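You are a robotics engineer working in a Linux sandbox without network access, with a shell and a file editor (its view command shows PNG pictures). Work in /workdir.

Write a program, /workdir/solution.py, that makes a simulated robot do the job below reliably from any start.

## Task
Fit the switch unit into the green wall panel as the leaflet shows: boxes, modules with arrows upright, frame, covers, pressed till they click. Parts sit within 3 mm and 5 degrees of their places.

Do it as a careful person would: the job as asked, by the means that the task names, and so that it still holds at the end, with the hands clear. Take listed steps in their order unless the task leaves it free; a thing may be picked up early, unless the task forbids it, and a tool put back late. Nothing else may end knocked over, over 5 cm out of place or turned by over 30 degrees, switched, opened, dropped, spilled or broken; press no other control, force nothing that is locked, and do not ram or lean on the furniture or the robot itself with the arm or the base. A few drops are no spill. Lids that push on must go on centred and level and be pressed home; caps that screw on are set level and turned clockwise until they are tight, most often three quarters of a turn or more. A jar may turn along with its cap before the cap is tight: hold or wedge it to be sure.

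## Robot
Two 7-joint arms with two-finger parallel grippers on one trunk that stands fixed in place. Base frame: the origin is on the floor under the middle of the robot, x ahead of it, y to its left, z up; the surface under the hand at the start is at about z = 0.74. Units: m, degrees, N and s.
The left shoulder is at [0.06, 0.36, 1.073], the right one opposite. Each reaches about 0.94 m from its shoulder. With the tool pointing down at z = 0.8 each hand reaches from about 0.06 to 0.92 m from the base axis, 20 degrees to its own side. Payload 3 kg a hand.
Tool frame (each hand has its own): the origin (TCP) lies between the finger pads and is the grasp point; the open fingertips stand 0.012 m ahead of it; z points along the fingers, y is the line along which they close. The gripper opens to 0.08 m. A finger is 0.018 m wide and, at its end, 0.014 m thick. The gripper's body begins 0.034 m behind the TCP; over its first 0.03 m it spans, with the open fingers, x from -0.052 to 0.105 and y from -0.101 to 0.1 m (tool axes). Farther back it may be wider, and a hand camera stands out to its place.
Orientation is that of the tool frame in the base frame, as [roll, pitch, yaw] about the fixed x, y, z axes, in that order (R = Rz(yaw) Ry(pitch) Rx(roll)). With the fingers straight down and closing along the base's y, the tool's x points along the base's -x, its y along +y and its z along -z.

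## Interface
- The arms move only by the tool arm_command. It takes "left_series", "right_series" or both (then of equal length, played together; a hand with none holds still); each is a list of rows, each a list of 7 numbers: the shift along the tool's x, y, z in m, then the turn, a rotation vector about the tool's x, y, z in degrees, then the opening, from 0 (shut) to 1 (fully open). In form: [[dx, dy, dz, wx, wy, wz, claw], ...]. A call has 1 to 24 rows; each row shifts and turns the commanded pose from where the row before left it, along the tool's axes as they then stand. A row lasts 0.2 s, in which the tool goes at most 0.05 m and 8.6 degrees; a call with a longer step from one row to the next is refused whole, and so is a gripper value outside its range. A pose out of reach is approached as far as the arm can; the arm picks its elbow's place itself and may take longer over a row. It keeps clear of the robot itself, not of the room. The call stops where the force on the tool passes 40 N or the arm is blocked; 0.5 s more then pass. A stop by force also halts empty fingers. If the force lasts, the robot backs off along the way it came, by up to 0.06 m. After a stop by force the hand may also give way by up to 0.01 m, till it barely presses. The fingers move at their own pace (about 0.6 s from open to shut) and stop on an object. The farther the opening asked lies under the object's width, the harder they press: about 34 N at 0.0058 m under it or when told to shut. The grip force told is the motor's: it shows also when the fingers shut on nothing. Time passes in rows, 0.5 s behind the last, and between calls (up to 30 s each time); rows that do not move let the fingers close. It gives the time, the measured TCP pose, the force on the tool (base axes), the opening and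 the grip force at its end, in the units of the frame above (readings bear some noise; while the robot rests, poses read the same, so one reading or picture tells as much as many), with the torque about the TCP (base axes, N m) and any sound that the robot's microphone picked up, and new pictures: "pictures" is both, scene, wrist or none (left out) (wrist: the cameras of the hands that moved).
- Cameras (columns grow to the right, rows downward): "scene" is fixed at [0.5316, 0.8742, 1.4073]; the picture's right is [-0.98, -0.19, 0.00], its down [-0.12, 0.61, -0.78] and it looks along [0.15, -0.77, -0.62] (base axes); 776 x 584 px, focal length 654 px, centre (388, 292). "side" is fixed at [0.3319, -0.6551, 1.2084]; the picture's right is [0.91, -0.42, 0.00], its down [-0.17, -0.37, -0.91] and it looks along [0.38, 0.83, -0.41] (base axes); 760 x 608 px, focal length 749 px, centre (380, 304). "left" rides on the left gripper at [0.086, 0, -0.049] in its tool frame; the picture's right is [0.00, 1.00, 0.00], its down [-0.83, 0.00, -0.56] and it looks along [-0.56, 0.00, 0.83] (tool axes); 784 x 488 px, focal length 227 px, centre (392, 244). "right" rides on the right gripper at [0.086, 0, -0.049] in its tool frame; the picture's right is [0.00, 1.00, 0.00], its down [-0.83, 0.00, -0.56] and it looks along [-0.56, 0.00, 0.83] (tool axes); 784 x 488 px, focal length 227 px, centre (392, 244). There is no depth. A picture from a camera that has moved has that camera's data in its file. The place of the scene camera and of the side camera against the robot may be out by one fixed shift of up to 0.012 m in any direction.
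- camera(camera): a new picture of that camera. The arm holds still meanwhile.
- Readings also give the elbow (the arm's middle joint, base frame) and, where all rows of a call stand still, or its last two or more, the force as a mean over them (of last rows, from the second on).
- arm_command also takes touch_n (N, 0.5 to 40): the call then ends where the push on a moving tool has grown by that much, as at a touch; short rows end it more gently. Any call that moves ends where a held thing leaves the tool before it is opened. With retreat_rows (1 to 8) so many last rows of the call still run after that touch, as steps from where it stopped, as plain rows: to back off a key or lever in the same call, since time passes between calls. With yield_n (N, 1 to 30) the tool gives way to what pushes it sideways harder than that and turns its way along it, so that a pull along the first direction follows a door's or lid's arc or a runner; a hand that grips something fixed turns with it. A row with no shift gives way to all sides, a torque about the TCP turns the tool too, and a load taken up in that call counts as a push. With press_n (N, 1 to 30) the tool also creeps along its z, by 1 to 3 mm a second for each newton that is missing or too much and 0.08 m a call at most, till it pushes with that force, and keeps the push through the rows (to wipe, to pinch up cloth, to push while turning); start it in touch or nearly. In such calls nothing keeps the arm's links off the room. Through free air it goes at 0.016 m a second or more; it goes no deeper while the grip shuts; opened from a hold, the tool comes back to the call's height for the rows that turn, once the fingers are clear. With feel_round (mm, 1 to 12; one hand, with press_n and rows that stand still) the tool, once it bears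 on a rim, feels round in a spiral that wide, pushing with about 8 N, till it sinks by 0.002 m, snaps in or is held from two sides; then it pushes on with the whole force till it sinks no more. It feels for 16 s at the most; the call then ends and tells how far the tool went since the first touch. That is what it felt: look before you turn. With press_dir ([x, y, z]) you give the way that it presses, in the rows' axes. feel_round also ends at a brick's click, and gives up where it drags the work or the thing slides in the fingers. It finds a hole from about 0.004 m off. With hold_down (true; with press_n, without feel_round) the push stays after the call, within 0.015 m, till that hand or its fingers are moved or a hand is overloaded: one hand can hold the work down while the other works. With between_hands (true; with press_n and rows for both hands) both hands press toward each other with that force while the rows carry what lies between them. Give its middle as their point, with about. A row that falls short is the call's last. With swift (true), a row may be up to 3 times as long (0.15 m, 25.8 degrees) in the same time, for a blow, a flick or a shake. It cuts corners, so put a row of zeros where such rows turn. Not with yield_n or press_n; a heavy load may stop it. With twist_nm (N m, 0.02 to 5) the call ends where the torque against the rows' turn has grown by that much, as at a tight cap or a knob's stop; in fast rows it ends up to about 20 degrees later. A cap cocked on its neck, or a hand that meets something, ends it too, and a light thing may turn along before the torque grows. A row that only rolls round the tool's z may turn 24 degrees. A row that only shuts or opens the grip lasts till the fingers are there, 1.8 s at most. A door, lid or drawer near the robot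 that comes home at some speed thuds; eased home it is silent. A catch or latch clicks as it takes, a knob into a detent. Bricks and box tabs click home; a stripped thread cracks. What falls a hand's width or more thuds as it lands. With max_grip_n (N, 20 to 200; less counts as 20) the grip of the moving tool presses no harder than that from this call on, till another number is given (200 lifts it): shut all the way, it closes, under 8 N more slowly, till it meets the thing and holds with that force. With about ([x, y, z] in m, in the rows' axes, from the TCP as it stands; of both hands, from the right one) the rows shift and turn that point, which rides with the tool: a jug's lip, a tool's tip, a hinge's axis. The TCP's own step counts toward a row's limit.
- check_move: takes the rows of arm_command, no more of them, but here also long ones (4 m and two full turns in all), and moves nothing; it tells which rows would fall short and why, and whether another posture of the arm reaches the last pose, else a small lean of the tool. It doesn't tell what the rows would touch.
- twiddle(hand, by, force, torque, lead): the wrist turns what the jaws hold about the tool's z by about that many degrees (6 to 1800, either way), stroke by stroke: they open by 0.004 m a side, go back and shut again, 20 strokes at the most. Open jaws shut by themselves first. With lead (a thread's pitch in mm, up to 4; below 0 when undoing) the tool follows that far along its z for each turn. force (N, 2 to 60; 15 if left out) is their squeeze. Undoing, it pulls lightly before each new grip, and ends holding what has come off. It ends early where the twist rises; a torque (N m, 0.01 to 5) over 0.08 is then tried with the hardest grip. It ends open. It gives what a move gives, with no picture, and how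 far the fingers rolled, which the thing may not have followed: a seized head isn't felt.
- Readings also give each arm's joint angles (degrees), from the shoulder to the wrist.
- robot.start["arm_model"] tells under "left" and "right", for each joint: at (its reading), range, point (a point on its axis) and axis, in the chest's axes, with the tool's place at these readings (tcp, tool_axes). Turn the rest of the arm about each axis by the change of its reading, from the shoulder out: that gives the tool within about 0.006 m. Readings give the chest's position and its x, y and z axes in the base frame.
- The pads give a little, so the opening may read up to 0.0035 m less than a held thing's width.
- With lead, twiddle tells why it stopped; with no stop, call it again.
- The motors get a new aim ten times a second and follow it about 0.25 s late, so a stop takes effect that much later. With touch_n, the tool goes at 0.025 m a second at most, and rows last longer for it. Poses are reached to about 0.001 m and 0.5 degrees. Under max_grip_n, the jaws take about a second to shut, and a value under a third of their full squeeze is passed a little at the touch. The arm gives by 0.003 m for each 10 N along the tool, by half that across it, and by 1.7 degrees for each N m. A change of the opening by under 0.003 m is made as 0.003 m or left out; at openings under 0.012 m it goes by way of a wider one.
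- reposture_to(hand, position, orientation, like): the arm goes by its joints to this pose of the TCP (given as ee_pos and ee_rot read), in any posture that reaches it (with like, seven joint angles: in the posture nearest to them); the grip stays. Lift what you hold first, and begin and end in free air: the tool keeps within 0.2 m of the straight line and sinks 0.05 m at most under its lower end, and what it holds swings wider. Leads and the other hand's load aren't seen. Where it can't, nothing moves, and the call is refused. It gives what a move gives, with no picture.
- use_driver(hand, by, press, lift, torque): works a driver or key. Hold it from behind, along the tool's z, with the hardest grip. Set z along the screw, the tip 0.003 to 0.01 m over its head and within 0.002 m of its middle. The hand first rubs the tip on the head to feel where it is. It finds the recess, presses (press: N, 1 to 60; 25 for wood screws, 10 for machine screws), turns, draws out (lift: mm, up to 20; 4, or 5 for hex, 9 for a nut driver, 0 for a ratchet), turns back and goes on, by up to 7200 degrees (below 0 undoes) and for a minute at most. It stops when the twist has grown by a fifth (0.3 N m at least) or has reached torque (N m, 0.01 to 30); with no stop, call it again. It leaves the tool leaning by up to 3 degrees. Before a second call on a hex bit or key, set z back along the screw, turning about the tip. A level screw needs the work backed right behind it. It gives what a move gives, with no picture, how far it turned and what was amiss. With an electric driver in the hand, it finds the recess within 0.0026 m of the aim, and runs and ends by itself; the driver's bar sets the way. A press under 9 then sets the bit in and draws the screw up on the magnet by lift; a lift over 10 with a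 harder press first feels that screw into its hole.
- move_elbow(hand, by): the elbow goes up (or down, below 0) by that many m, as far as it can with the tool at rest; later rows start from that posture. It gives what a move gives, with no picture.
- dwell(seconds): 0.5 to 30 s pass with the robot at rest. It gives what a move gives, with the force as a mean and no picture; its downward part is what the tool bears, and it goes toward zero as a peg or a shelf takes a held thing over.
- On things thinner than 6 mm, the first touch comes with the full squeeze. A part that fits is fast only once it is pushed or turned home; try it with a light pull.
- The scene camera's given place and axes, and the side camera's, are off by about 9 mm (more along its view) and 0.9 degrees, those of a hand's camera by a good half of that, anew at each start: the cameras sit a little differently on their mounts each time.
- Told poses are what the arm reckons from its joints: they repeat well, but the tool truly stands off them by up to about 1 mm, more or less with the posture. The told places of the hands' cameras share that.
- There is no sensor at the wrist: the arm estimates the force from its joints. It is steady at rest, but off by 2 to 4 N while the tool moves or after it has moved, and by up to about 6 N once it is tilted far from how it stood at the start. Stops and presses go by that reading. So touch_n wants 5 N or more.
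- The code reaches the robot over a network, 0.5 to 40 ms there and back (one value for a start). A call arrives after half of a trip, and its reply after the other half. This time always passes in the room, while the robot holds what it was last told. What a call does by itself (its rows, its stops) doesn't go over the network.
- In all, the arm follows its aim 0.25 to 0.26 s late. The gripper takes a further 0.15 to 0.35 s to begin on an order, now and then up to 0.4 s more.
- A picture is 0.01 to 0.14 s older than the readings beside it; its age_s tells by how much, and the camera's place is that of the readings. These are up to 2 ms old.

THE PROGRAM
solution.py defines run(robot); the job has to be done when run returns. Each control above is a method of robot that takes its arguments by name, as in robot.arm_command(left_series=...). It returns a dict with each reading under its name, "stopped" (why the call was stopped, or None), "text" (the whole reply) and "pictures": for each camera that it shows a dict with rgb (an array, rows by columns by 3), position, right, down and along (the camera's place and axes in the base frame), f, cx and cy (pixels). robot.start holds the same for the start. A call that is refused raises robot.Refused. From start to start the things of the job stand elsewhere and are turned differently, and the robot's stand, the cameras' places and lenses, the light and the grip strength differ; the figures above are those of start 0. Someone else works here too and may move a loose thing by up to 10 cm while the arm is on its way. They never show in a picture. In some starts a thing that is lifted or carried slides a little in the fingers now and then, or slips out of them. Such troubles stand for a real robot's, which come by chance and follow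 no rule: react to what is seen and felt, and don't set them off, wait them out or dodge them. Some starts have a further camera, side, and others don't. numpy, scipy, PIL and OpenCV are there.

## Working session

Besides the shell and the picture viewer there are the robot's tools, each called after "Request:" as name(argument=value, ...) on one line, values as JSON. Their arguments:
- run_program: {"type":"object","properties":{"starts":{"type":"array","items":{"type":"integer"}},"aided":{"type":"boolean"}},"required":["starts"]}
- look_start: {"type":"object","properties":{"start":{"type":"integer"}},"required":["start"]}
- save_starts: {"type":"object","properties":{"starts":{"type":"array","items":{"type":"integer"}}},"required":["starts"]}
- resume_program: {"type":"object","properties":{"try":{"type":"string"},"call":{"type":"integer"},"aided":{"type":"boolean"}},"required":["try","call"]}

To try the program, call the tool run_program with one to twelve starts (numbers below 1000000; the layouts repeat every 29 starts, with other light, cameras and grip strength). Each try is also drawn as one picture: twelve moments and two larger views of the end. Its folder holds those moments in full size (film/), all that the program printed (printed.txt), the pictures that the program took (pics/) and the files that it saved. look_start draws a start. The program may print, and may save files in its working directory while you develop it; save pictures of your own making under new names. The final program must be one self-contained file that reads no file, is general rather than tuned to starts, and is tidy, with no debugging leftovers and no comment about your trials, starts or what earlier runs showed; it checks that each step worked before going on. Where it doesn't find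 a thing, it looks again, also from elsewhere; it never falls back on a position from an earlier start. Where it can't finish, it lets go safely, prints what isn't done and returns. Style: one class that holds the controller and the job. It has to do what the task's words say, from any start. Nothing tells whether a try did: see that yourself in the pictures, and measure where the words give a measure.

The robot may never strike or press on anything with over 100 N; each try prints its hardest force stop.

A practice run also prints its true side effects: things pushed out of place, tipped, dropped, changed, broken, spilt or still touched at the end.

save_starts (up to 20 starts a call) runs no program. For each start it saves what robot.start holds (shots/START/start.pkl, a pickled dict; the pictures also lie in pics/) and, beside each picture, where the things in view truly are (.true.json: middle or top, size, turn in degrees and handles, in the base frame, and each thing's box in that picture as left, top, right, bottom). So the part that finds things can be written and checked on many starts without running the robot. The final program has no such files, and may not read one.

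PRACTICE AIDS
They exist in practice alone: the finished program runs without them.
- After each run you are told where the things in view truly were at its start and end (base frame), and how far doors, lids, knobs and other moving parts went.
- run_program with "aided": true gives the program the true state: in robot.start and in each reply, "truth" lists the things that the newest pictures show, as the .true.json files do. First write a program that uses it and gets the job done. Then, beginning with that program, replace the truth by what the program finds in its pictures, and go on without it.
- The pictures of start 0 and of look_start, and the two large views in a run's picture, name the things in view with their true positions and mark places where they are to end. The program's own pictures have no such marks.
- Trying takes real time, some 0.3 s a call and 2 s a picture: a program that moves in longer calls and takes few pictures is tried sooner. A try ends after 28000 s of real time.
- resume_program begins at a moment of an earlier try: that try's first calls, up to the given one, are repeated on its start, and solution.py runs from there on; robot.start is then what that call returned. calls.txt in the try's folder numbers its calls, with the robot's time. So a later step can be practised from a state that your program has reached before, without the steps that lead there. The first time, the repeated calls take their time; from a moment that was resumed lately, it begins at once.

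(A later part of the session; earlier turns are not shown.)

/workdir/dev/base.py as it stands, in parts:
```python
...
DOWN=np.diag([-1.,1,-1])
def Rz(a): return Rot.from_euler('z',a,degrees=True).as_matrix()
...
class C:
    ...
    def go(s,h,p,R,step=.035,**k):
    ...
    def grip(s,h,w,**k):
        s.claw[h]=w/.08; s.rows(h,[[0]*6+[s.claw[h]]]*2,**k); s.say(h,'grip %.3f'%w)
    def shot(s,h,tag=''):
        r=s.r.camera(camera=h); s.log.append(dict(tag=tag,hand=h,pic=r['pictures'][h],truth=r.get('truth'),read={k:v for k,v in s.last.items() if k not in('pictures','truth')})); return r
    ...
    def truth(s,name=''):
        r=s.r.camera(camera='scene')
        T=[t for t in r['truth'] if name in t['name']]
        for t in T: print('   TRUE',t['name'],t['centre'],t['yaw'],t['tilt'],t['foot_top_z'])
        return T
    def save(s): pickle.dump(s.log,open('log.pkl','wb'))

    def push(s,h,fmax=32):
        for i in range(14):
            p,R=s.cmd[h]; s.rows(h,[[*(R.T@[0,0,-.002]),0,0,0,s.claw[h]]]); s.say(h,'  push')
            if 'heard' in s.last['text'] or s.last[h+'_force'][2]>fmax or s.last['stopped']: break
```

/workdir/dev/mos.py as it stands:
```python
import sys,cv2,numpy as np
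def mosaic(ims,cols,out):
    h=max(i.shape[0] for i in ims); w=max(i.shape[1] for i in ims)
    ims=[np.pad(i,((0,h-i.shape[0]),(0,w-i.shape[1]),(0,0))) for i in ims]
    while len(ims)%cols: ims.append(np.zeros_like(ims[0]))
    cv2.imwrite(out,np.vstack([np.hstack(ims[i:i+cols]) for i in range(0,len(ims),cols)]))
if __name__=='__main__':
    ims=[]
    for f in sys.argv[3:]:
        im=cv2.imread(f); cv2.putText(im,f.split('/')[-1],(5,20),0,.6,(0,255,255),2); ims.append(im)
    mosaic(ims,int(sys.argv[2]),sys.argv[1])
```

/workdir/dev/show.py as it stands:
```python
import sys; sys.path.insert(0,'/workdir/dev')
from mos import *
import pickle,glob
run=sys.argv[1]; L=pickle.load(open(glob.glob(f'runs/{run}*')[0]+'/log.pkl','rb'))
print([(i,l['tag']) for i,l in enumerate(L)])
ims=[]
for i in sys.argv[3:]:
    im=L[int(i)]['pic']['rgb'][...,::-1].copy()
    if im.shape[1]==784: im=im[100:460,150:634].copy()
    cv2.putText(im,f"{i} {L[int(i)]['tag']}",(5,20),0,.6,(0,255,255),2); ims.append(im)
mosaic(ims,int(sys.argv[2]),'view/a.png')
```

```bash
cd /workdir; cat $(ls -d runs/* | tail -1)/printed.txt | cut -c1-230 | sed 's/M \[[^]]*\]//'
```

```text
go [ 0.55  -0.071  0.87 ] left t 84.1 [0.5508, -0.0711, 0.8701] [180.0, -0.3, -180.0] F [-2.6, 1.0, 0.3]  op 0.0582 gf 0.0  []
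go [ 0.55  -0.071  0.833] left t 85.1 [0.5504, -0.0708, 0.833] [-179.9, -0.2, -180.0] F [-0.6, 0.4, 2.0]  op 0.0582 gf 0.0  []
  push left t 85.8 [0.5503, -0.0709, 0.831] [-179.9, -0.3, -180.0] F [-1.0, 1.2, 2.3]  op 0.0582 gf 0.2  []
  push left t 86.5 [0.5505, -0.071, 0.8309] [-179.9, -0.2, -180.0] F [-1.2, 1.5, 4.9]  op 0.0582 gf 0.1  []
  push left t 87.3 [0.5506, -0.0713, 0.8309] [-179.9, -0.1, 179.9] F [-3.0, 3.0, 9.1]  op 0.0582 gf 0.1  []
  push left t 88.0 [0.5505, -0.0713, 0.8308] [-179.8, -0.1, 179.9] F [-2.6, 2.4, 12.3]  op 0.0582 gf 0.1  []
  push left t 88.7 [0.5506, -0.0714, 0.8307] [-179.8, 0.0, 179.9] F [-3.8, 3.5, 16.2]  op 0.0582 gf 0.0  []
  push left t 89.5 [0.5504, -0.0711, 0.8298] [180.0, 0.0, -180.0] F [-6.6, 6.2, 18.8]  op 0.0582 gf 1.0  ['heard: snap']
go [ 0.55  -0.071  0.87 ] left t 90.4 [0.5507, -0.0703, 0.8695] [-179.9, -0.3, 180.0] F [-1.3, 1.6, -0.7]  op 0.0582 gf 0.1  []
go [0.55  0.071 0.87 ] left t 91.9 [0.5497, 0.0713, 0.87] [-179.8, -0.2, 179.9] F [-1.2, 0.7, 0.0]  op 0.0582 gf 0.0  []
go [0.55  0.071 0.833] left t 92.9 [0.5504, 0.0712, 0.8335] [-179.9, -0.3, 180.0] F [-0.6, 0.6, 1.2]  op 0.0582 gf 0.1  []
  push left t 93.6 [0.5506, 0.0712, 0.8311] [-179.9, -0.3, 180.0] F [-0.5, 0.3, 1.1]  op 0.0582 gf 0.1  []
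  push left t 94.3 [0.5508, 0.0711, 0.8309] [-179.9, -0.2, 180.0] F [-1.0, 0.6, 4.9]  op 0.0582 gf 0.1  []
  push left t 95.1 [0.551, 0.0711, 0.8309] [-179.9, -0.1, 179.9] F [-1.2, 0.1, 8.9]  op 0.0582 gf 0.1  []
  push left t 95.8 [0.5514, 0.0712, 0.8307] [-179.9, 0.0, 179.9] F [-2.3, 0.6, 13.0]  op 0.0582 gf 0.0  []
  push left t 96.5 [0.5515, 0.0711, 0.8306] [-179.9, 0.0, 179.9] F [-4.3, 1.6, 17.7]  op 0.0582 gf 0.1  []
  push left t 97.3 [0.5508, 0.0709, 0.8297] [-179.9, 0.0, 179.9] F [-7.4, 3.0, 21.2]  op 0.0582 gf 0.1  ['heard: snap']
go [0.55  0.071 0.87 ] left t 98.2 [0.5502, 0.0715, 0.8698] [-179.9, -0.3, -180.0] F [-1.9, 1.3, -1.3]  op 0.0582 gf 0.2  []
go [0.45 0.4  1.05] left t 101.1 [0.4499, 0.4007, 1.0502] [-179.8, -0.2, 179.9] F [-0.6, 0.0, 0.5]  op 0.0582 gf 0.0  []
grip 0.060 right t 102.5 [0.45, -0.3998, 1.0504] [-180.0, 0.0, -180.0] F [0.7, 0.5, 1.1]  op 0.06 gf 0.0  []
   TRUE red socket module [0.426, -0.199, 0.76] -100.0 0 [0.74, 0.78]
go [ 0.426 -0.199  0.87 ] right t 105.4 [0.426, -0.2, 0.8702] [-180.0, 0.0, -180.0] F [1.6, -0.5, 0.2]  op 0.06 gf 0.3  []
   TRUE red socket module [0.426, -0.199, 0.76] -100.0 0 [0.74, 0.78]
go [ 0.426 -0.199  0.81 ] right t 106.4 [0.426, -0.1999, 0.8109] [179.9, 0.2, 170.1] F [0.4, -0.4, 2.1]  op 0.06 gf 0.1  []
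go [ 0.426 -0.199  0.781] right t 108.8 [0.4261, -0.1991, 0.7812] [180.0, 0.1, 170.0] F [0.5, -1.0, 0.7]  op 0.06 gf 0.1  []
grip 0.000 right t 110.6 [0.426, -0.1992, 0.7812] [179.9, 0.1, 170.0] F [0.3, -1.1, 0.7]  op 0.0414 gf 36.0  []
go [ 0.426 -0.199  0.875] right t 111.8 [0.4261, -0.1993, 0.8759] [180.0, 0.0, 170.0] F [0.3, -0.7, -1.2]  op 0.0414 gf 36.0  []
go [ 0.55  -0.071  0.868] right t 113.7 [0.5504, -0.0703, 0.8677] [-179.9, -0.2, 179.8] F [-0.4, -0.9, -0.4]  op 0.0414 gf 35.9  []
go [ 0.55  -0.071  0.82 ] right t 116.1 [0.5504, -0.0709, 0.8331] [-180.0, -0.1, 179.7] F [1.0, -1.3, 2.3]  op 0.0414 gf 36.0 stopped in row 2 (right hand): the force on the to []
   TRUE red socket module [0.55, -0.071, 0.812] -90.0 0 [0.792, 0.832]
  push right t 116.9 [0.5505, -0.0709, 0.833] [180.0, 0.0, 179.7] F [-0.2, -2.1, 6.3]  op 0.0414 gf 35.8  []
  push right t 117.6 [0.5505, -0.0709, 0.8329] [179.9, 0.1, 179.7] F [0.2, -1.8, 9.9]  op 0.0414 gf 35.7  []
  push right t 118.3 [0.5506, -0.0709, 0.8328] [179.9, 0.1, 179.7] F [-0.9, -2.4, 14.6]  op 0.0414 gf 36.2  []
  push right t 119.1 [0.5504, -0.0711, 0.8318] [179.9, 0.1, 179.7] F [-3.8, -4.0, 16.7]  op 0.0414 gf 36.2  ['heard: snap']
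   TRUE red socket module [0.55, -0.071, 0.811] -90.0 0 [0.791, 0.831]
grip 0.055 right t 120.7 [0.5503, -0.0711, 0.8317] [179.9, 0.1, 179.8] F [0.7, -0.3, 2.3]  op 0.0552 gf 0.1  []
go [ 0.55  -0.071  0.88 ] right t 121.6 [0.5495, -0.0713, 0.8798] [179.9, 0.1, 179.7] F [1.1, 0.2, -1.1]  op 0.0552 gf 0.1  []
   TRUE red socket module [0.55, -0.071, 0.811] -90.0 0 [0.791, 0.831]
grip 0.060 right t 123.0 [0.5496, -0.0711, 0.8798] [179.9, 0.1, -179.9] F [0.8, 0.7, -0.7]  op 0.0603 gf 0.1  []
   TRUE blue dimmer module [0.699, -0.21, 0.772] -92.0 0 [0.752, 0.792]
go [ 0.699 -0.21   0.87 ] right t 124.8 [0.6988, -0.2099, 0.8695] [179.8, 0.0, -179.8] F [1.1, -0.1, 0.6]  op 0.0603 gf 0.0  []
   TRUE blue dimmer module [0.699, -0.21, 0.772] -92.0 0 [0.752, 0.792]
go [ 0.699 -0.21   0.822] right t 125.8 [0.6986, -0.2101, 0.8221] [179.9, -0.1, 178.2] F [0.3, 0.0, 0.5]  op 0.0603 gf 0.0  []
go [ 0.699 -0.21   0.793] right t 127.5 [0.699, -0.2099, 0.7927] [179.9, -0.1, 178.2] F [0.8, 0.6, 3.4]  op 0.0603 gf 0.0  []
grip 0.000 right t 129.3 [0.6983, -0.2101, 0.7928] [-180.0, -0.1, 178.2] F [1.4, 1.3, 1.1]  op 0.0414 gf 35.7  []
go [ 0.699 -0.21   0.875] right t 130.5 [0.6987, -0.211, 0.8744] [-179.9, -0.1, 178.2] F [-0.3, -0.2, -0.2]  op 0.0414 gf 35.7  []
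go [0.55  0.    0.868] right t 132.6 [0.5496, -0.0003, 0.8665] [-180.0, 0.1, 179.8] F [1.5, -2.0, -0.1]  op 0.0414 gf 35.7  []
go [0.55 0.   0.82] right t 134.9 [0.5496, 0.0, 0.8327] [-180.0, 0.0, 179.9] F [-0.1, -0.6, 2.1]  op 0.0414 gf 36.3 stopped in row 2 (right hand): the force on the to []
   TRUE blue dimmer module [0.55, 0.0, 0.812] -91.0 0 [0.792, 0.832]
  push right t 135.8 [0.5498, 0.0001, 0.8325] [179.9, 0.0, 179.9] F [-0.9, -1.5, 6.2]  op 0.0414 gf 36.5  []
  push right t 136.5 [0.5501, 0.0002, 0.8325] [179.9, 0.1, 179.8] F [-2.5, -2.8, 10.3]  op 0.0414 gf 35.8  []
  push right t 137.2 [0.5501, 0.0001, 0.8324] [179.9, 0.2, 179.8] F [-1.9, -2.4, 14.0]  op 0.0414 gf 36.1  []
  push right t 138.0 [0.5497, -0.0002, 0.8315] [179.9, 0.1, 179.8] F [-2.1, -3.3, 16.0]  op 0.0414 gf 36.4  ['heard: snap']
   TRUE blue dimmer module [0.55, 0.0, 0.811] -91.0 0 [0.791, 0.831]
grip 0.055 right t 140.2 [0.5496, -0.0002, 0.8316] [179.9, 0.0, 179.8] F [0.0, 1.0, 2.5]  op 0.0554 gf 0.0  []
go [0.55 0.   0.88] right t 141.1 [0.5499, -0.0005, 0.8799] [179.9, 0.1, 179.9] F [1.4, -0.8, 0.5]  op 0.0554 gf 0.0  []
   TRUE blue dimmer module [0.55, 0.0, 0.811] -91.0 0 [0.791, 0.831]
grip 0.060 right t 142.3 [0.5499, -0.0005, 0.88] [179.9, 0.1, 179.8] F [1.2, -0.6, 0.6]  op 0.0605 gf 0.1  []
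   TRUE black switch module [0.503, -0.303, 0.772] 16.0 0 [0.752, 0.792]
go [ 0.503 -0.303  0.87 ] right t 144.7 [0.5035, -0.3039, 0.87] [179.7, 0.1, 179.9] F [1.4, 1.1, 0.6]  op 0.0605 gf 0.0  []
   TRUE black switch module [0.503, -0.303, 0.772] 16.0 0 [0.752, 0.792]
go [ 0.503 -0.303  0.822] right t 145.7 [0.5035, -0.3034, 0.8217] [179.8, -0.2, -163.6] F [0.0, -0.9, 1.7]  op 0.0605 gf 0.0  []
go [ 0.503 -0.303  0.793] right t 147.4 [0.5032, -0.3041, 0.7933] [179.8, -0.2, -163.8] F [0.8, -0.8, 3.2]  op 0.0605 gf 0.1  []
grip 0.000 right t 149.4 [0.5033, -0.3042, 0.7929] [179.9, -0.2, -163.8] F [1.3, -0.9, 3.4]  op 0.0414 gf 36.2  []
go [ 0.503 -0.303  0.875] right t 150.6 [0.5031, -0.3035, 0.8752] [179.8, -0.2, -163.9] F [0.1, 0.8, 0.9]  op 0.0414 gf 36.3  []
go [0.55  0.071 0.868] right t 153.9 [0.5505, 0.0703, 0.8683] [-179.9, 0.2, 90.0] F [1.6, -1.4, 0.4]  op 0.0414 gf 36.0  []
go [0.55  0.071 0.82 ] right t 155.5 [0.5501, 0.0711, 0.8527] [180.0, 0.1, 90.1] F [1.7, 1.0, 0.2]  op 0.0414 gf 36.3 stopped in row 1 (right hand): the force on the to []
   TRUE black switch module [0.55, 0.071, 0.832] -89.0 0 [0.812, 0.852]
  push right t 156.4 [0.5506, 0.0712, 0.8522] [179.9, 0.0, 90.1] F [-0.1, 1.3, 3.4]  op 0.0414 gf 35.7  []
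  push right t 157.1 [0.5504, 0.0713, 0.8485] [179.8, -0.1, 90.2] F [2.2, 4.2, 1.7]  op 0.0414 gf 36.0  []
  push right t 157.8 [0.5504, 0.0713, 0.8472] [179.9, -0.2, 90.1] F [2.3, 4.3, 2.6]  op 0.0414 gf 35.5  []
  push right t 158.6 [0.5501, 0.0711, 0.8453] [179.9, -0.1, 90.1] F [1.5, 4.1, 3.4]  op 0.0414 gf 36.2  []
  push right t 159.3 [0.5501, 0.0713, 0.8434] [179.9, -0.1, 90.1] F [2.3, 3.5, 3.2]  op 0.0414 gf 36.4  []
  push right t 160.0 [0.5499, 0.0714, 0.8407] [179.9, -0.1, 90.1] F [3.0, 3.8, 3.1]  op 0.0414 gf 35.9  []
  push right t 160.8 [0.5506, 0.0711, 0.8387] [-180.0, 0.0, 90.1] F [1.5, 2.5, 3.0]  op 0.0414 gf 35.4  []
  push right t 161.5 [0.5498, 0.0713, 0.8371] [179.9, 0.0, 90.1] F [1.5, 2.3, 2.0]  op 0.0414 gf 35.7  []
  push right t 162.2 [0.5505, 0.0712, 0.8352] [-180.0, 0.0, 90.1] F [0.6, 2.7, 1.7]  op 0.0414 gf 35.8  []
  push right t 162.9 [0.5504, 0.0711, 0.8338] [179.9, 0.0, 90.2] F [1.8, 4.6, 3.7]  op 0.0414 gf 36.4  []
  push right t 163.7 [0.5503, 0.0709, 0.8326] [179.9, 0.0, 90.1] F [1.6, 3.9, 6.3]  op 0.0414 gf 36.2  []
  push right t 164.4 [0.5503, 0.071, 0.8326] [179.9, 0.1, 90.1] F [0.6, 2.5, 10.9]  op 0.0414 gf 35.9  []
  push right t 165.2 [0.5504, 0.071, 0.8325] [179.9, 0.2, 90.1] F [-0.7, 1.8, 14.9]  op 0.0414 gf 36.0  []
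  push right t 165.9 [0.5505, 0.071, 0.8325] [179.9, 0.2, 90.0] F [-1.9, 1.0, 18.9]  op 0.0414 gf 35.8  []
   TRUE black switch module [0.55, 0.071, 0.812] -90.0 0 [0.792, 0.832]
grip 0.055 right t 168.2 [0.5505, 0.0708, 0.8327] [179.9, 0.1, 90.1] F [0.6, -0.1, 2.4]  op 0.0552 gf 0.0  []
go [0.55  0.071 0.88 ] right t 169.2 [0.5502, 0.07, 0.88] [179.9, 0.1, 90.1] F [0.1, 1.2, 1.1]  op 0.0552 gf 0.0  []
   TRUE black switch module [0.55, 0.071, 0.812] -90.0 0 [0.792, 0.832]
grip 0.030 right t 170.7 [0.5502, 0.0702, 0.8797] [179.9, 0.1, 90.1] F [1.0, 0.2, 1.2]  op 0.0304 gf 0.0  []
go [ 0.7    -0.0355  0.88  ] right t 172.8 [0.5935, 0.0382, 0.8796] [180.0, -0.2, 61.0] F [0.9, 1.2, 1.2]  op 0.0304 gf 0.0  []
go [ 0.7    -0.0355  0.81  ] right t 173.8 [0.5941, 0.0384, 0.8426] [-179.7, 0.1, 66.6] F [0.4, -0.7, 2.3]  op 0.0304 gf 0.1 stopped in row 2 (right hand): the force on the to ['stops so far: 1, the hardest at
go [ 0.7    -0.0355  0.776 ] right t 175.8 [0.614, 0.0506, 0.8314] [-179.7, 0.1, 66.5] F [-0.2, -0.6, 2.6]  op 0.0304 gf 0.6 stopped in row 2 (right hand): the force on the to ['stops so far: 1, the hardest a
grip 0.000 right t 177.9 [0.6134, 0.0513, 0.8318] [-179.7, 0.1, 66.5] F [-0.9, -1.6, -0.1]  op 0.0 gf 25.6  ['stops so far: 1, the hardest at 56 N']
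go [ 0.7    -0.0355  0.86  ] right t 179.1 [0.6497, 0.0679, 0.841] [-179.7, 0.1, 66.5] F [-0.6, -0.4, 0.9]  op 0.0 gf 25.8  ['stops so far: 1, the hardest at 56 N']
   TRUE grey triple frame [0.7, 0.0, 0.764] -90.0 0 [0.76, 0.769]
go [ 0.55   -0.0355  0.86  ] right t 180.8 [0.5903, -0.0707, 0.8404] [-179.7, -0.1, 66.5] F [0.9, -0.4, 0.8]  op 0.0 gf 25.3  ['stops so far: 1, the hardest at 56 N']
   TRUE grey triple frame [0.7, 0.0, 0.764] -90.0 0 [0.76, 0.769]
go [ 0.55   -0.0355  0.83  ] right t 182.2 [0.5904, -0.0703, 0.8314] [-179.7, 0.1, 66.5] F [0.9, -0.7, 3.0]  op 0.0 gf 26.8 stopped in row 1 (right hand): the force on the to ['stops so far: 1, the hardest at 
   TRUE grey triple frame [0.7, 0.0, 0.764] -90.0 0 [0.76, 0.769]
grip 0.024 right t 183.6 [0.5916, -0.072, 0.8319] [-179.9, 0.1, 66.9] F [2.8, -1.9, 1.7]  op 0.0235 gf 0.0  ['stops so far: 1, the hardest at 56 N']
   TRUE grey triple frame [0.7, 0.0, 0.764] -90.0 0 [0.76, 0.769]
go [ 0.55   -0.0355  0.88  ] right t 184.8 [0.543, -0.0941, 0.8796] [-179.8, 0.0, 66.9] F [1.6, 1.0, -0.2]  op 0.0239 gf 0.0  ['stops so far: 1, the hardest at 56 N']
```

```bash
cd /workdir; ls runs; grep -n -E " (16[5-9]|17[0-3])\.[0-9] s" runs/006_start1/calls.txt; head -3 runs/006_start1/calls.txt; tail -3 runs/006_start1/calls.txt
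cat > solution.py <<'E'
import sys; sys.path.insert(0,'/workdir/dev')
from base import *
def run(robot):
    c=C(robot); h='right'
    c.grip(h,.03); R=Rz(-90)@DOWN
    c.go(h,[.55,.071,.845],R); c.go(h,[.55,.071,.843],R); c.push(h); c.go(h,[.55,.071,.89],R)
    c.go(h,[.6,-.0355,.89],Rz(45)@DOWN); R=Rz(180)@DOWN
    c.go(h,[.7,-.0355,.88],Rz(170)@DOWN)
    c.go(h,[.7,-.0355,.81],R); c.shot(h,'framepre')
    c.go(h,[.7,-.0355,.776],R,touch_n=6)
    c.grip(h,0,max_grip_n=60); c.shot(h,'framegrip')
    c.go(h,[.7,-.0355,.86],R); c.shot(h,'frameup'); c.truth('frame')
    c.go(h,[.55,-.0355,.86],R); c.shot(h,'frameover'); c.truth('frame')
    c.go(h,[.55,-.0355,.83],R,touch_n=6); c.shot(h,'framein'); c.truth('frame')
    c.grip(h,.024); c.shot(h,'framefree'); c.truth('frame')
    c.go(h,[.55,-.0355,.88],R); c.shot(h,'framedone')
    c.grip(h,0); c.go(h,[.55,-.0355,.843],R); c.push(h); c.truth('frame');  c.go(h,[.55,-.0355,.88],R)
    c.save()
E
```

```text
003_start0
004_start1
005_start1
006_start1
185:185 165.2 s arm_command
186:186 165.9 s arm_command
187:187 165.9 s camera
188:188 168.2 s arm_command
189:189 169.2 s arm_command
190:190 169.3 s camera
191:191 169.3 s camera
192:192 170.7 s arm_command
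193:193 172.8 s arm_command
194:194 173.8 s arm_command
195:195 173.8 s camera
1 1.4 s arm_command
2 1.4 s camera
3 2.4 s arm_command
210 183.7 s camera
211 184.8 s arm_command
212 184.8 s camera
```

Request:
resume_program(try="006_start1", call=189, aided=true)

```text
start 1: the program ran to its end; ended at 206 s after 43 calls; force stops 0; side effects: none; picture: runs/007_start1/film.png
truly, at the start (base frame, m): grey triple frame middle [0.7, 0.0, 0.764], turned -90.0 degrees; orange cavity box middle [0.508, 0.22, 0.775], turned -63.0 degrees; orange cavity box middle [0.525, 0.32, 0.775], turned -90.0 degrees; orange cavity box middle [0.63, 0.217, 0.775], turned -90.0 degrees; black switch module middle [0.503, -0.303, 0.772], turned 16.0 degrees; rocker cover middle [0.717, 0.323, 0.761], turned 15.0 degrees; blue dimmer module middle [0.699, -0.21, 0.772], turned -92.0 degrees; knob cover middle [0.696, -0.332, 0.764], turned -33.0 degrees; red socket module middle [0.426, -0.199, 0.76], turned -100.0 degrees; socket cover middle [0.739, 0.182, 0.761], turned -57.0 degrees; green wall panel middle [0.55, 0.0, 0.784], turned -90.0 degrees; switch kit board middle [0.61, 0.0, 0.75], turned -90.0 degrees; switch unit leaflet middle [0.923, -0.101, 0.873], turned -78.0 degrees
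truly, at the end (base frame, m): grey triple frame middle [0.551, 0.003, 0.824], turned -90.0 degrees; orange cavity box middle [0.551, -0.069, 0.794], turned -125.0 degrees; orange cavity box middle [0.551, 0.073, 0.794], turned -80.0 degrees; orange cavity box middle [0.551, 0.002, 0.794], turned -89.0 degrees; black switch module middle [0.551, 0.073, 0.811], turned -89.0 degrees; rocker cover middle [0.717, 0.323, 0.761], turned 15.0 degrees; blue dimmer module middle [0.551, 0.002, 0.811], turned -90.0 degrees; knob cover middle [0.696, -0.332, 0.764], turned -33.0 degrees; red socket module middle [0.551, -0.069, 0.811], turned -90.0 degrees; socket cover middle [0.739, 0.182, 0.761], turned -57.0 degrees; green wall panel middle [0.551, 0.002, 0.784], turned -90.0 degrees; switch kit board middle [0.61, 0.0, 0.75], turned -90.0 degrees; switch unit leaflet middle [0.923, -0.101, 0.873], turned -78.0 degrees
5   -0.0355  0.86  ] right t 191.8 [0.5496, -0.0353, 0.86] [-180.0, 0.0, -0.1] F [2.0, 1.3, 0.9] M [-0.16, 0.31, -0.12] op 0.0131 gf 36.6  []
   TRUE grey triple frame [0.55, 0.0, 0.849] -90.0 0 [0.844, 0.853]
go [ 0.55   -0.0355  0.83  ] right t 193.5 [0.5498, -0.0344, 0.8443] [-180.0, 0.0, -0.1] F [0.9, 2.8, 2.3] M [-0.21, -0.05, -0.11] op 0.0131 gf 36.2 stopped in row 1 (right hand): the force on the to []
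   TRUE grey triple frame [0.55, 0.001, 0.834] -90.0 1 [0.828, 0.839]
grip 0.024 right t 195.0 [0.5498, -0.0348, 0.8441] [-180.0, 0.0, -0.1] F [0.6, 0.4, 1.6] M [-0.19, -0.06, -0.1] op 0.0242 gf 0.0  []
   TRUE grey triple frame [0.551, 0.003, 0.824] -90.0 0 [0.819, 0.828]
go [ 0.55   -0.0355  0.88  ] right t 196.0 [0.5493, -0.0363, 0.8792] [-179.9, 0.0, -0.1] F [1.4, -0.5, 0.0] M [-0.01, 0.22, -0.12] op 0.0242 gf 0.1  []
grip 0.000 right t 197.4 [0.5494, -0.0364, 0.8793] [-179.9, 0.0, -0.1] F [1.4, -0.5, 0.5] M [0.0, 0.21, -0.12] op 0.0 gf 27.1  []
go [ 0.55   -0.0355  0.843 ] right t 198.3 [0.5499, -0.0365, 0.8428] [-180.0, 0.0, -0.1] F [-0.8, -0.1, 3.0] M [0.11, -0.17, 0.17] op 0.0 gf 27.6  []
  push right t 199.0 [0.5499, -0.036, 0.8423] [-180.0, 0.0, -0.1] F [-1.3, -0.6, 6.7] M [0.09, -0.08, 0.16] op 0.0 gf 27.3  []
  push right t 199.8 [0.55, -0.0355, 0.8418] [-180.0, 0.0, -0.1] F [-1.7, -0.7, 7.9] M [0.08, -0.07, 0.14] op 0.0 gf 27.5  []
  push right t 200.5 [0.5501, -0.0353, 0.8415] [-180.0, -0.1, -0.1] F [-1.1, -1.0, 12.4] M [0.05, -0.07, 0.17] op 0.0 gf 27.6  []
  push right t 201.2 [0.5502, -0.0352, 0.8414] [179.9, -0.1, -0.1] F [-3.6, -0.5, 16.4] M [-0.03, -0.02, 0.12] op 0.0 gf 27.4  []
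  push right t 202.0 [0.5504, -0.0348, 0.841] [179.9, -0.1, -0.1] F [-4.5, -0.9, 19.7] M [-0.04, -0.03, 0.12] op 0.0 gf 27.4  []
  push right t 202.7 [0.5505, -0.0343, 0.8402] [-179.8, -0.1, -0.1] F [-5.2, -0.6, 21.8] M [0.12, -0.04, 0.05] op 0.0 gf 27.2  []
  push right t 203.4 [0.5505, -0.0343, 0.8402] [-179.7, -0.2, -0.1] F [-5.4, -1.8, 26.7] M [0.11, -0.01, 0.1] op 0.0 gf 27.5  []
  push right t 204.2 [0.5505, -0.0343, 0.8402] [-179.7, -0.2, -0.1] F [-6.9, -3.2, 31.7] M [0.14, 0.02, 0.08] op 0.0 gf 27.5  []
  push right t 204.9 [0.5506, -0.0343, 0.8402] [-179.7, -0.2, -0.1] F [-8.2, -4.1, 35.5] M [0.1, 0.07, 0.08] op 0.0 gf 27.2  []
   TRUE grey triple frame [0.551, 0.003, 0.824] -90.0 0 [0.819, 0.828]
go [ 0.55   -0.0355  0.88  ] right t 205.9 [0.5499, -0.0368, 0.8793] [-179.9, 0.0, -0.1] F [-0.1, -0.7, -0.4] M [0.13, -0.02, -0.04] op 0.0 gf 27.4  []
```

```bash
cd /workdir; R=$(ls -d runs/* | tail -1); cat $R/printed.txt | cut -c1-200 | sed 's/M \[[^]]*\]//' | head -30; python3 dev/show.py $(basename $R) 3 0 1 2 3 4 5
```

```text
grip 0.030 right t 170.6 [0.5502, 0.07, 0.8792] [179.9, 0.0, 90.1] F [0.1, 0.6, 1.5]  op 0.0304 gf 0.0  []
go [0.55  0.071 0.845] right t 171.5 [0.5502, 0.0711, 0.8447] [179.9, 0.1, 90.0] F [0.5, -0.9, 1.7]  op 0.0304 gf 0.0  []
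go [0.55  0.071 0.843] right t 172.2 [0.5502, 0.0715, 0.8442] [179.9, 0.0, 90.1] F [0.3, -0.1, 5.2]  op 0.0304 gf 0.0  []
  push right t 172.9 [0.5505, 0.0717, 0.8441] [179.8, -0.1, 90.0] F [1.6, 0.2, 7.5]  op 0.0304 gf 0.0  []
  push right t 173.7 [0.5505, 0.0717, 0.844] [179.8, -0.1, 90.0] F [0.1, -0.7, 10.7]  op 0.0304 gf 0.1  []
  push right t 174.4 [0.5506, 0.0718, 0.8439] [179.7, -0.1, 90.0] F [-1.0, -2.0, 14.8]  op 0.0304 gf 0.0  []
  push right t 175.1 [0.5507, 0.0718, 0.8438] [179.7, -0.2, 90.0] F [-2.3, -3.3, 18.9]  op 0.0304 gf 0.0  []
  push right t 175.9 [0.5505, 0.0715, 0.843] [179.7, -0.1, 90.0] F [-5.3, -5.4, 22.3]  op 0.0301 gf 0.1  ['heard: snap']
go [0.55  0.071 0.89 ] right t 176.8 [0.5499, 0.0714, 0.8899] [179.9, 0.0, 90.1] F [1.1, 0.8, -0.3]  op 0.0304 gf 0.1  []
go [ 0.6    -0.0355  0.89  ] right t 180.7 [0.5993, -0.0352, 0.8895] [-179.9, -0.2, -135.0] F [0.4, 0.2, 0.5]  op 0.0304 gf 0.0  []
go [ 0.7    -0.0355  0.88  ] right t 184.5 [0.7002, -0.0354, 0.8796] [179.9, 0.0, -9.9] F [-0.4, -0.3, 1.8]  op 0.0304 gf 0.1  []
go [ 0.7    -0.0355  0.81  ] right t 185.6 [0.6999, -0.0351, 0.8103] [180.0, 0.1, 0.1] F [0.1, -0.1, 2.3]  op 0.0304 gf 0.1  []
go [ 0.7    -0.0355  0.776 ] right t 187.5 [0.6996, -0.0353, 0.7755] [-180.0, 0.0, -0.1] F [1.2, 1.7, 1.1]  op 0.0304 gf 0.0  []
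grip 0.000 right t 188.9 [0.6996, -0.0353, 0.7755] [-180.0, 0.0, -0.1] F [1.1, 1.4, 1.6]  op 0.0131 gf 35.9  []
go [ 0.7    -0.0355  0.86  ] right t 190.1 [0.6997, -0.0361, 0.8591] [-180.0, 0.1, -0.1] F [0.2, 0.7, 1.3]  op 0.0131 gf 36.0  []
   TRUE grey triple frame [0.7, -0.001, 0.848] -90.0 0 [0.844, 0.853]
go [ 0.55   -0.0355  0.86  ] right t 191.8 [0.5496, -0.0353, 0.86] [-180.0, 0.0, -0.1] F [2.0, 1.3, 0.9]  op 0.0131 gf 36.6  []
   TRUE grey triple frame [0.55, 0.0, 0.849] -90.0 0 [0.844, 0.853]
go [ 0.55   -0.0355  0.83  ] right t 193.5 [0.5498, -0.0344, 0.8443] [-180.0, 0.0, -0.1] F [0.9, 2.8, 2.3]  op 0.0131 gf 36.2 stopped in row 1 (right hand): the force on the to 
   TRUE grey triple frame [0.55, 0.001, 0.834] -90.0 1 [0.828, 0.839]
grip 0.024 right t 195.0 [0.5498, -0.0348, 0.8441] [-180.0, 0.0, -0.1] F [0.6, 0.4, 1.6]  op 0.0242 gf 0.0  []
   TRUE grey triple frame [0.551, 0.003, 0.824] -90.0 0 [0.819, 0.828]
go [ 0.55   -0.0355  0.88  ] right t 196.0 [0.5493, -0.0363, 0.8792] [-179.9, 0.0, -0.1] F [1.4, -0.5, 0.0]  op 0.0242 gf 0.1  []
grip 0.000 right t 197.4 [0.5494, -0.0364, 0.8793] [-179.9, 0.0, -0.1] F [1.4, -0.5, 0.5]  op 0.0 gf 27.1  []
go [ 0.55   -0.0355  0.843 ] right t 198.3 [0.5499, -0.0365, 0.8428] [-180.0, 0.0, -0.1] F [-0.8, -0.1, 3.0]  op 0.0 gf 27.6  []
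  push right t 199.0 [0.5499, -0.036, 0.8423] [-180.0, 0.0, -0.1] F [-1.3, -0.6, 6.7]  op 0.0 gf 27.3  []
  push right t 199.8 [0.55, -0.0355, 0.8418] [-180.0, 0.0, -0.1] F [-1.7, -0.7, 7.9]  op 0.0 gf 27.5  []
  push right t 200.5 [0.5501, -0.0353, 0.8415] [-180.0, -0.1, -0.1] F [-1.1, -1.0, 12.4]  op 0.0 gf 27.6  []
  push right t 201.2 [0.5502, -0.0352, 0.8414] [179.9, -0.1, -0.1] F [-3.6, -0.5, 16.4]  op 0.0 gf 27.4  []
  push right t 202.0 [0.5504, -0.0348, 0.841] [179.9, -0.1, -0.1] F [-4.5, -0.9, 19.7]  op 0.0 gf 27.4  []
[(0, 'framepre'), (1, 'framegrip'), (2, 'frameup'), (3, 'frameover'), (4, 'framein'), (5, 'framefree'), (6, 'framedone')]
```

View /workdir/view/a.png

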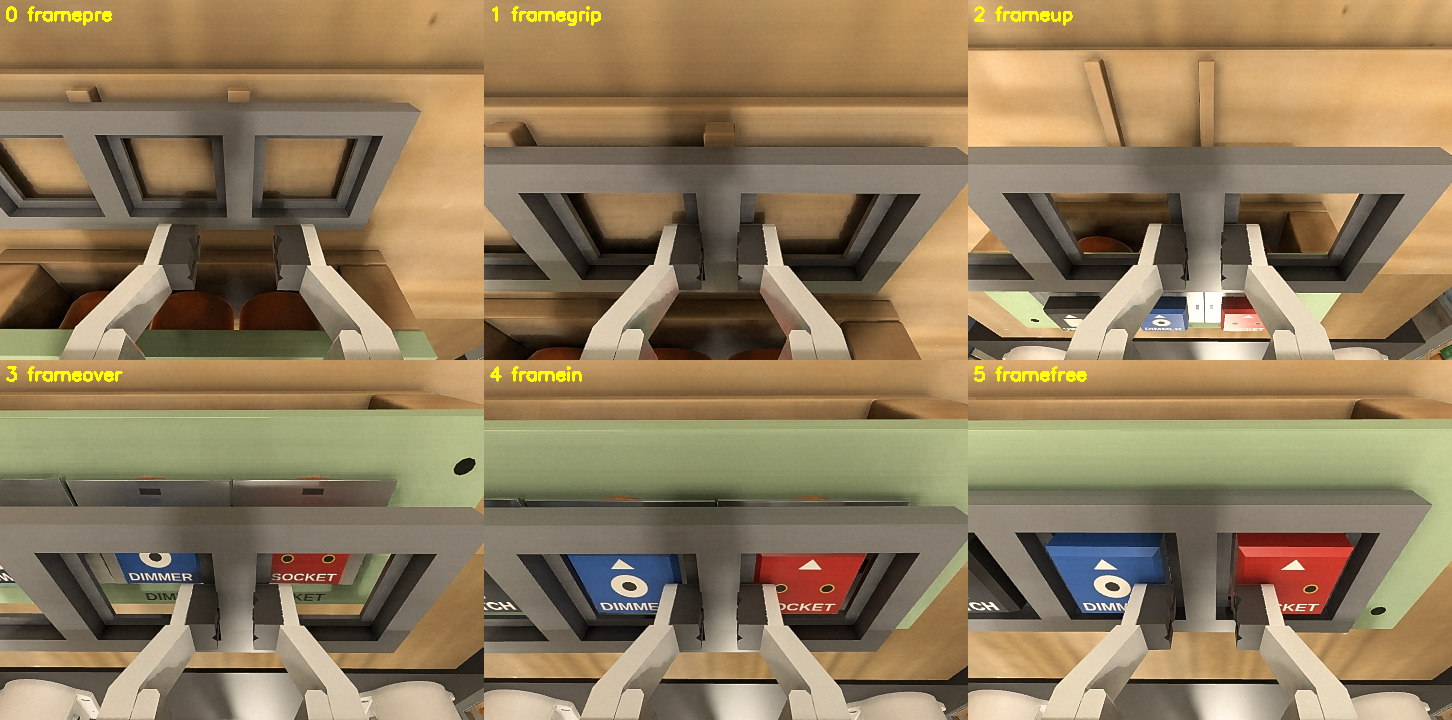

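```bash
cd /workdir; tail -1 runs/007_start1/calls.txt
cat > solution.py <<'E'
import sys; sys.path.insert(0,'/workdir/dev')
from base import *
def cover(c,h,n,y,k,depth,px=.551,py=.002):
    c.grip(h,.075)
    t=c.truth(n)[0]; b=t['centre']
    c.go(h,[b[0],b[1],.88],DOWN)
    t=c.truth(n)[0]; b=t['centre']; yaw=t['yaw']+90
    R=Rz(yaw-k)@DOWN
    c.go(h,[b[0],b[1],.81],R); c.shot(h,'pre')
    c.go(h,[b[0],b[1],.764+.012-depth],R,touch_n=8)
    c.grip(h,0,max_grip_n=40); c.shot(h,'grip')
    c.go(h,[b[0],b[1],.875],R); R=Rz(-k)@DOWN
    c.go(h,[px,py+y,.866],R); c.shot(h,'held')
    c.go(h,[px,py+y,.83],R,touch_n=6); c.shot(h,'in'); c.truth(n)
    c.grip(h,.062); c.go(h,[px,py+y,.87],R); c.shot(h,'free'); c.truth(n)
    c.grip(h,0); c.go(h,[px,py+y,.84],R,touch_n=6)
    c.push(h); c.truth(n); c.truth('frame')
    c.go(h,[px,py+y,.89],R); c.shot(h,'done')
def run(robot):
    c=C(robot); h='right'; R=Rz(180)@DOWN
    c.grip(h,.057); c.go(h,[.551,.002,.87],R); c.go(h,[.551,.002,.842],R); c.push(h); c.go(h,[.551,.002,.89],R)
    c.go(h,[.6,-.2,.92],Rz(90)@DOWN)
    cover(c,h,'knob',0,90,.007)
    c.go(h,[.45,-.4,1.05],DOWN)
    cover(c,'left','socket cover',-.071,90,.007)
    cover(c,'left','rocker',.071,90,.007)
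    c.save()
E
```

```text
232 205.9 s arm_command
```

Request:
resume_program(try="007_start1", call=232, aided=true)

```text
start 1: the program ran to its end; ended at 306 s after 106 calls; force stops 0; side effects: none; picture: runs/008_start1/film.png
truly, at the start (base frame, m): grey triple frame middle [0.7, 0.0, 0.764], turned -90.0 degrees; orange cavity box middle [0.508, 0.22, 0.775], turned -63.0 degrees; orange cavity box middle [0.525, 0.32, 0.775], turned -90.0 degrees; orange cavity box middle [0.63, 0.217, 0.775], turned -90.0 degrees; black switch module middle [0.503, -0.303, 0.772], turned 16.0 degrees; rocker cover middle [0.717, 0.323, 0.761], turned 15.0 degrees; blue dimmer module middle [0.699, -0.21, 0.772], turned -92.0 degrees; knob cover middle [0.696, -0.332, 0.764], turned -33.0 degrees; red socket module middle [0.426, -0.199, 0.76], turned -100.0 degrees; socket cover middle [0.739, 0.182, 0.761], turned -57.0 degrees; green wall panel middle [0.55, 0.0, 0.784], turned -90.0 degrees; switch kit board middle [0.61, 0.0, 0.75], turned -90.0 degrees; switch unit leaflet middle [0.923, -0.101, 0.873], turned -78.0 degrees
truly, at the end (base frame, m): grey triple frame middle [0.552, 0.002, 0.824], turned -90.0 degrees; black switch module middle [0.552, 0.074, 0.811], turned -89.0 degrees; rocker cover middle [0.552, 0.074, 0.83], turned -90.0 degrees; blue dimmer module middle [0.552, 0.003, 0.811], turned -90.0 degrees; knob cover middle [0.552, 0.003, 0.834], turned -90.0 degrees; red socket module middle [0.552, -0.068, 0.811], turned -90.0 degrees; socket cover middle [0.552, -0.068, 0.831], turned -91.0 degrees; green wall panel middle [0.552, 0.003, 0.784], turned -90.0 degrees; switch kit board middle [0.61, 0.0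, 0.75], turned -90.0 degrees; switch unit leaflet middle [0.923, -0.101, 0.873], turned -78.0 degrees
.3235, 0.7686] [179.8, 0.1, -165.2] F [-1.1, 1.1, 2.3] M [-0.25, -0.19, 0.24] op 0.0752 gf 0.0  []
grip 0.000 left t 287.5 [0.717, 0.3235, 0.7684] [179.8, 0.1, -165.2] F [-1.1, 1.2, 2.3] M [-0.25, -0.19, 0.24] op 0.0541 gf 35.7  []
go [0.717 0.323 0.875] left t 289.7 [0.7172, 0.3227, 0.8742] [179.8, 0.1, -165.2] F [-2.3, 1.2, -0.1] M [-0.38, -0.21, 0.03] op 0.0541 gf 35.6  []
go [0.551 0.073 0.866] left t 293.0 [0.5508, 0.0725, 0.8662] [-179.9, -0.2, 90.2] F [-1.5, 2.9, 0.2] M [-0.49, -0.25, 0.1] op 0.0541 gf 36.0  []
go [0.551 0.073 0.83 ] left t 295.0 [0.5514, 0.0728, 0.8404] [180.0, -0.1, 89.8] F [-1.8, 1.9, 1.7] M [-0.15, -0.23, 0.16] op 0.0541 gf 36.1 stopped in row 2 (left hand): the force on the too []
   TRUE rocker cover [0.552, 0.073, 0.833] -90.0 0 [0.824, 0.842]
grip 0.062 left t 296.2 [0.5514, 0.0728, 0.8404] [180.0, -0.1, 89.8] F [-1.9, 1.7, 1.3] M [-0.19, -0.23, 0.14] op 0.0621 gf 0.0  []
go [0.551 0.073 0.87 ] left t 296.9 [0.5511, 0.0732, 0.8698] [-179.9, -0.1, 89.8] F [-1.6, 0.1, -0.7] M [-0.11, -0.43, -0.01] op 0.0621 gf 0.0  []
   TRUE rocker cover [0.551, 0.074, 0.832] -90.0 0 [0.823, 0.84]
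grip 0.000 left t 298.6 [0.5509, 0.073, 0.8704] [180.0, -0.1, 89.8] F [-1.7, 0.2, -0.2] M [-0.17, -0.38, -0.05] op 0.0 gf 25.6  []
go [0.551 0.073 0.84 ] left t 300.2 [0.5509, 0.0729, 0.8518] [180.0, -0.1, 89.8] F [-1.0, 0.8, 2.7] M [-0.17, -0.2, 0.14] op 0.0 gf 25.7 stopped in row 1 (left hand): the force on the too []
  push left t 300.9 [0.551, 0.0728, 0.8517] [179.9, -0.1, 89.8] F [-1.2, 0.6, 5.7] M [-0.24, -0.25, 0.14] op 0.0 gf 26.0  []
  push left t 301.7 [0.5514, 0.0727, 0.8513] [179.7, -0.1, 89.8] F [-2.5, 1.8, 8.6] M [-0.25, -0.31, 0.18] op 0.0 gf 26.0  []
  push left t 302.4 [0.5517, 0.0725, 0.8507] [179.5, 0.0, 89.8] F [-2.7, 1.8, 13.0] M [-0.28, -0.33, 0.09] op 0.0 gf 25.9  []
  push left t 303.1 [0.5517, 0.0724, 0.8506] [179.4, 0.0, 89.8] F [-3.2, 3.3, 16.2] M [-0.28, -0.35, 0.09] op 0.0 gf 26.2  []
  push left t 303.9 [0.5517, 0.0723, 0.8505] [179.3, 0.0, 89.8] F [-4.6, 4.4, 20.5] M [-0.27, -0.36, 0.08] op 0.0 gf 25.9  []
  push left t 304.6 [0.5508, 0.0724, 0.8499] [179.2, -0.1, 89.8] F [-8.7, 6.2, 24.2] M [-0.22, -0.49, 0.14] op 0.0 gf 26.0  ['heard: snap']
   TRUE rocker cover [0.552, 0.074, 0.83] -90.0 1 [0.821, 0.84]
   TRUE grey triple frame [0.552, 0.002, 0.824] -90.0 0 [0.819, 0.828]
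go [0.551 0.073 0.89 ] left t 305.6 [0.5503, 0.0731, 0.8894] [-180.0, -0.1, 89.8] F [-0.3, 0.5, -1.4] M [-0.03, -0.13, -0.06] op 0.0 gf 26.4  []
```

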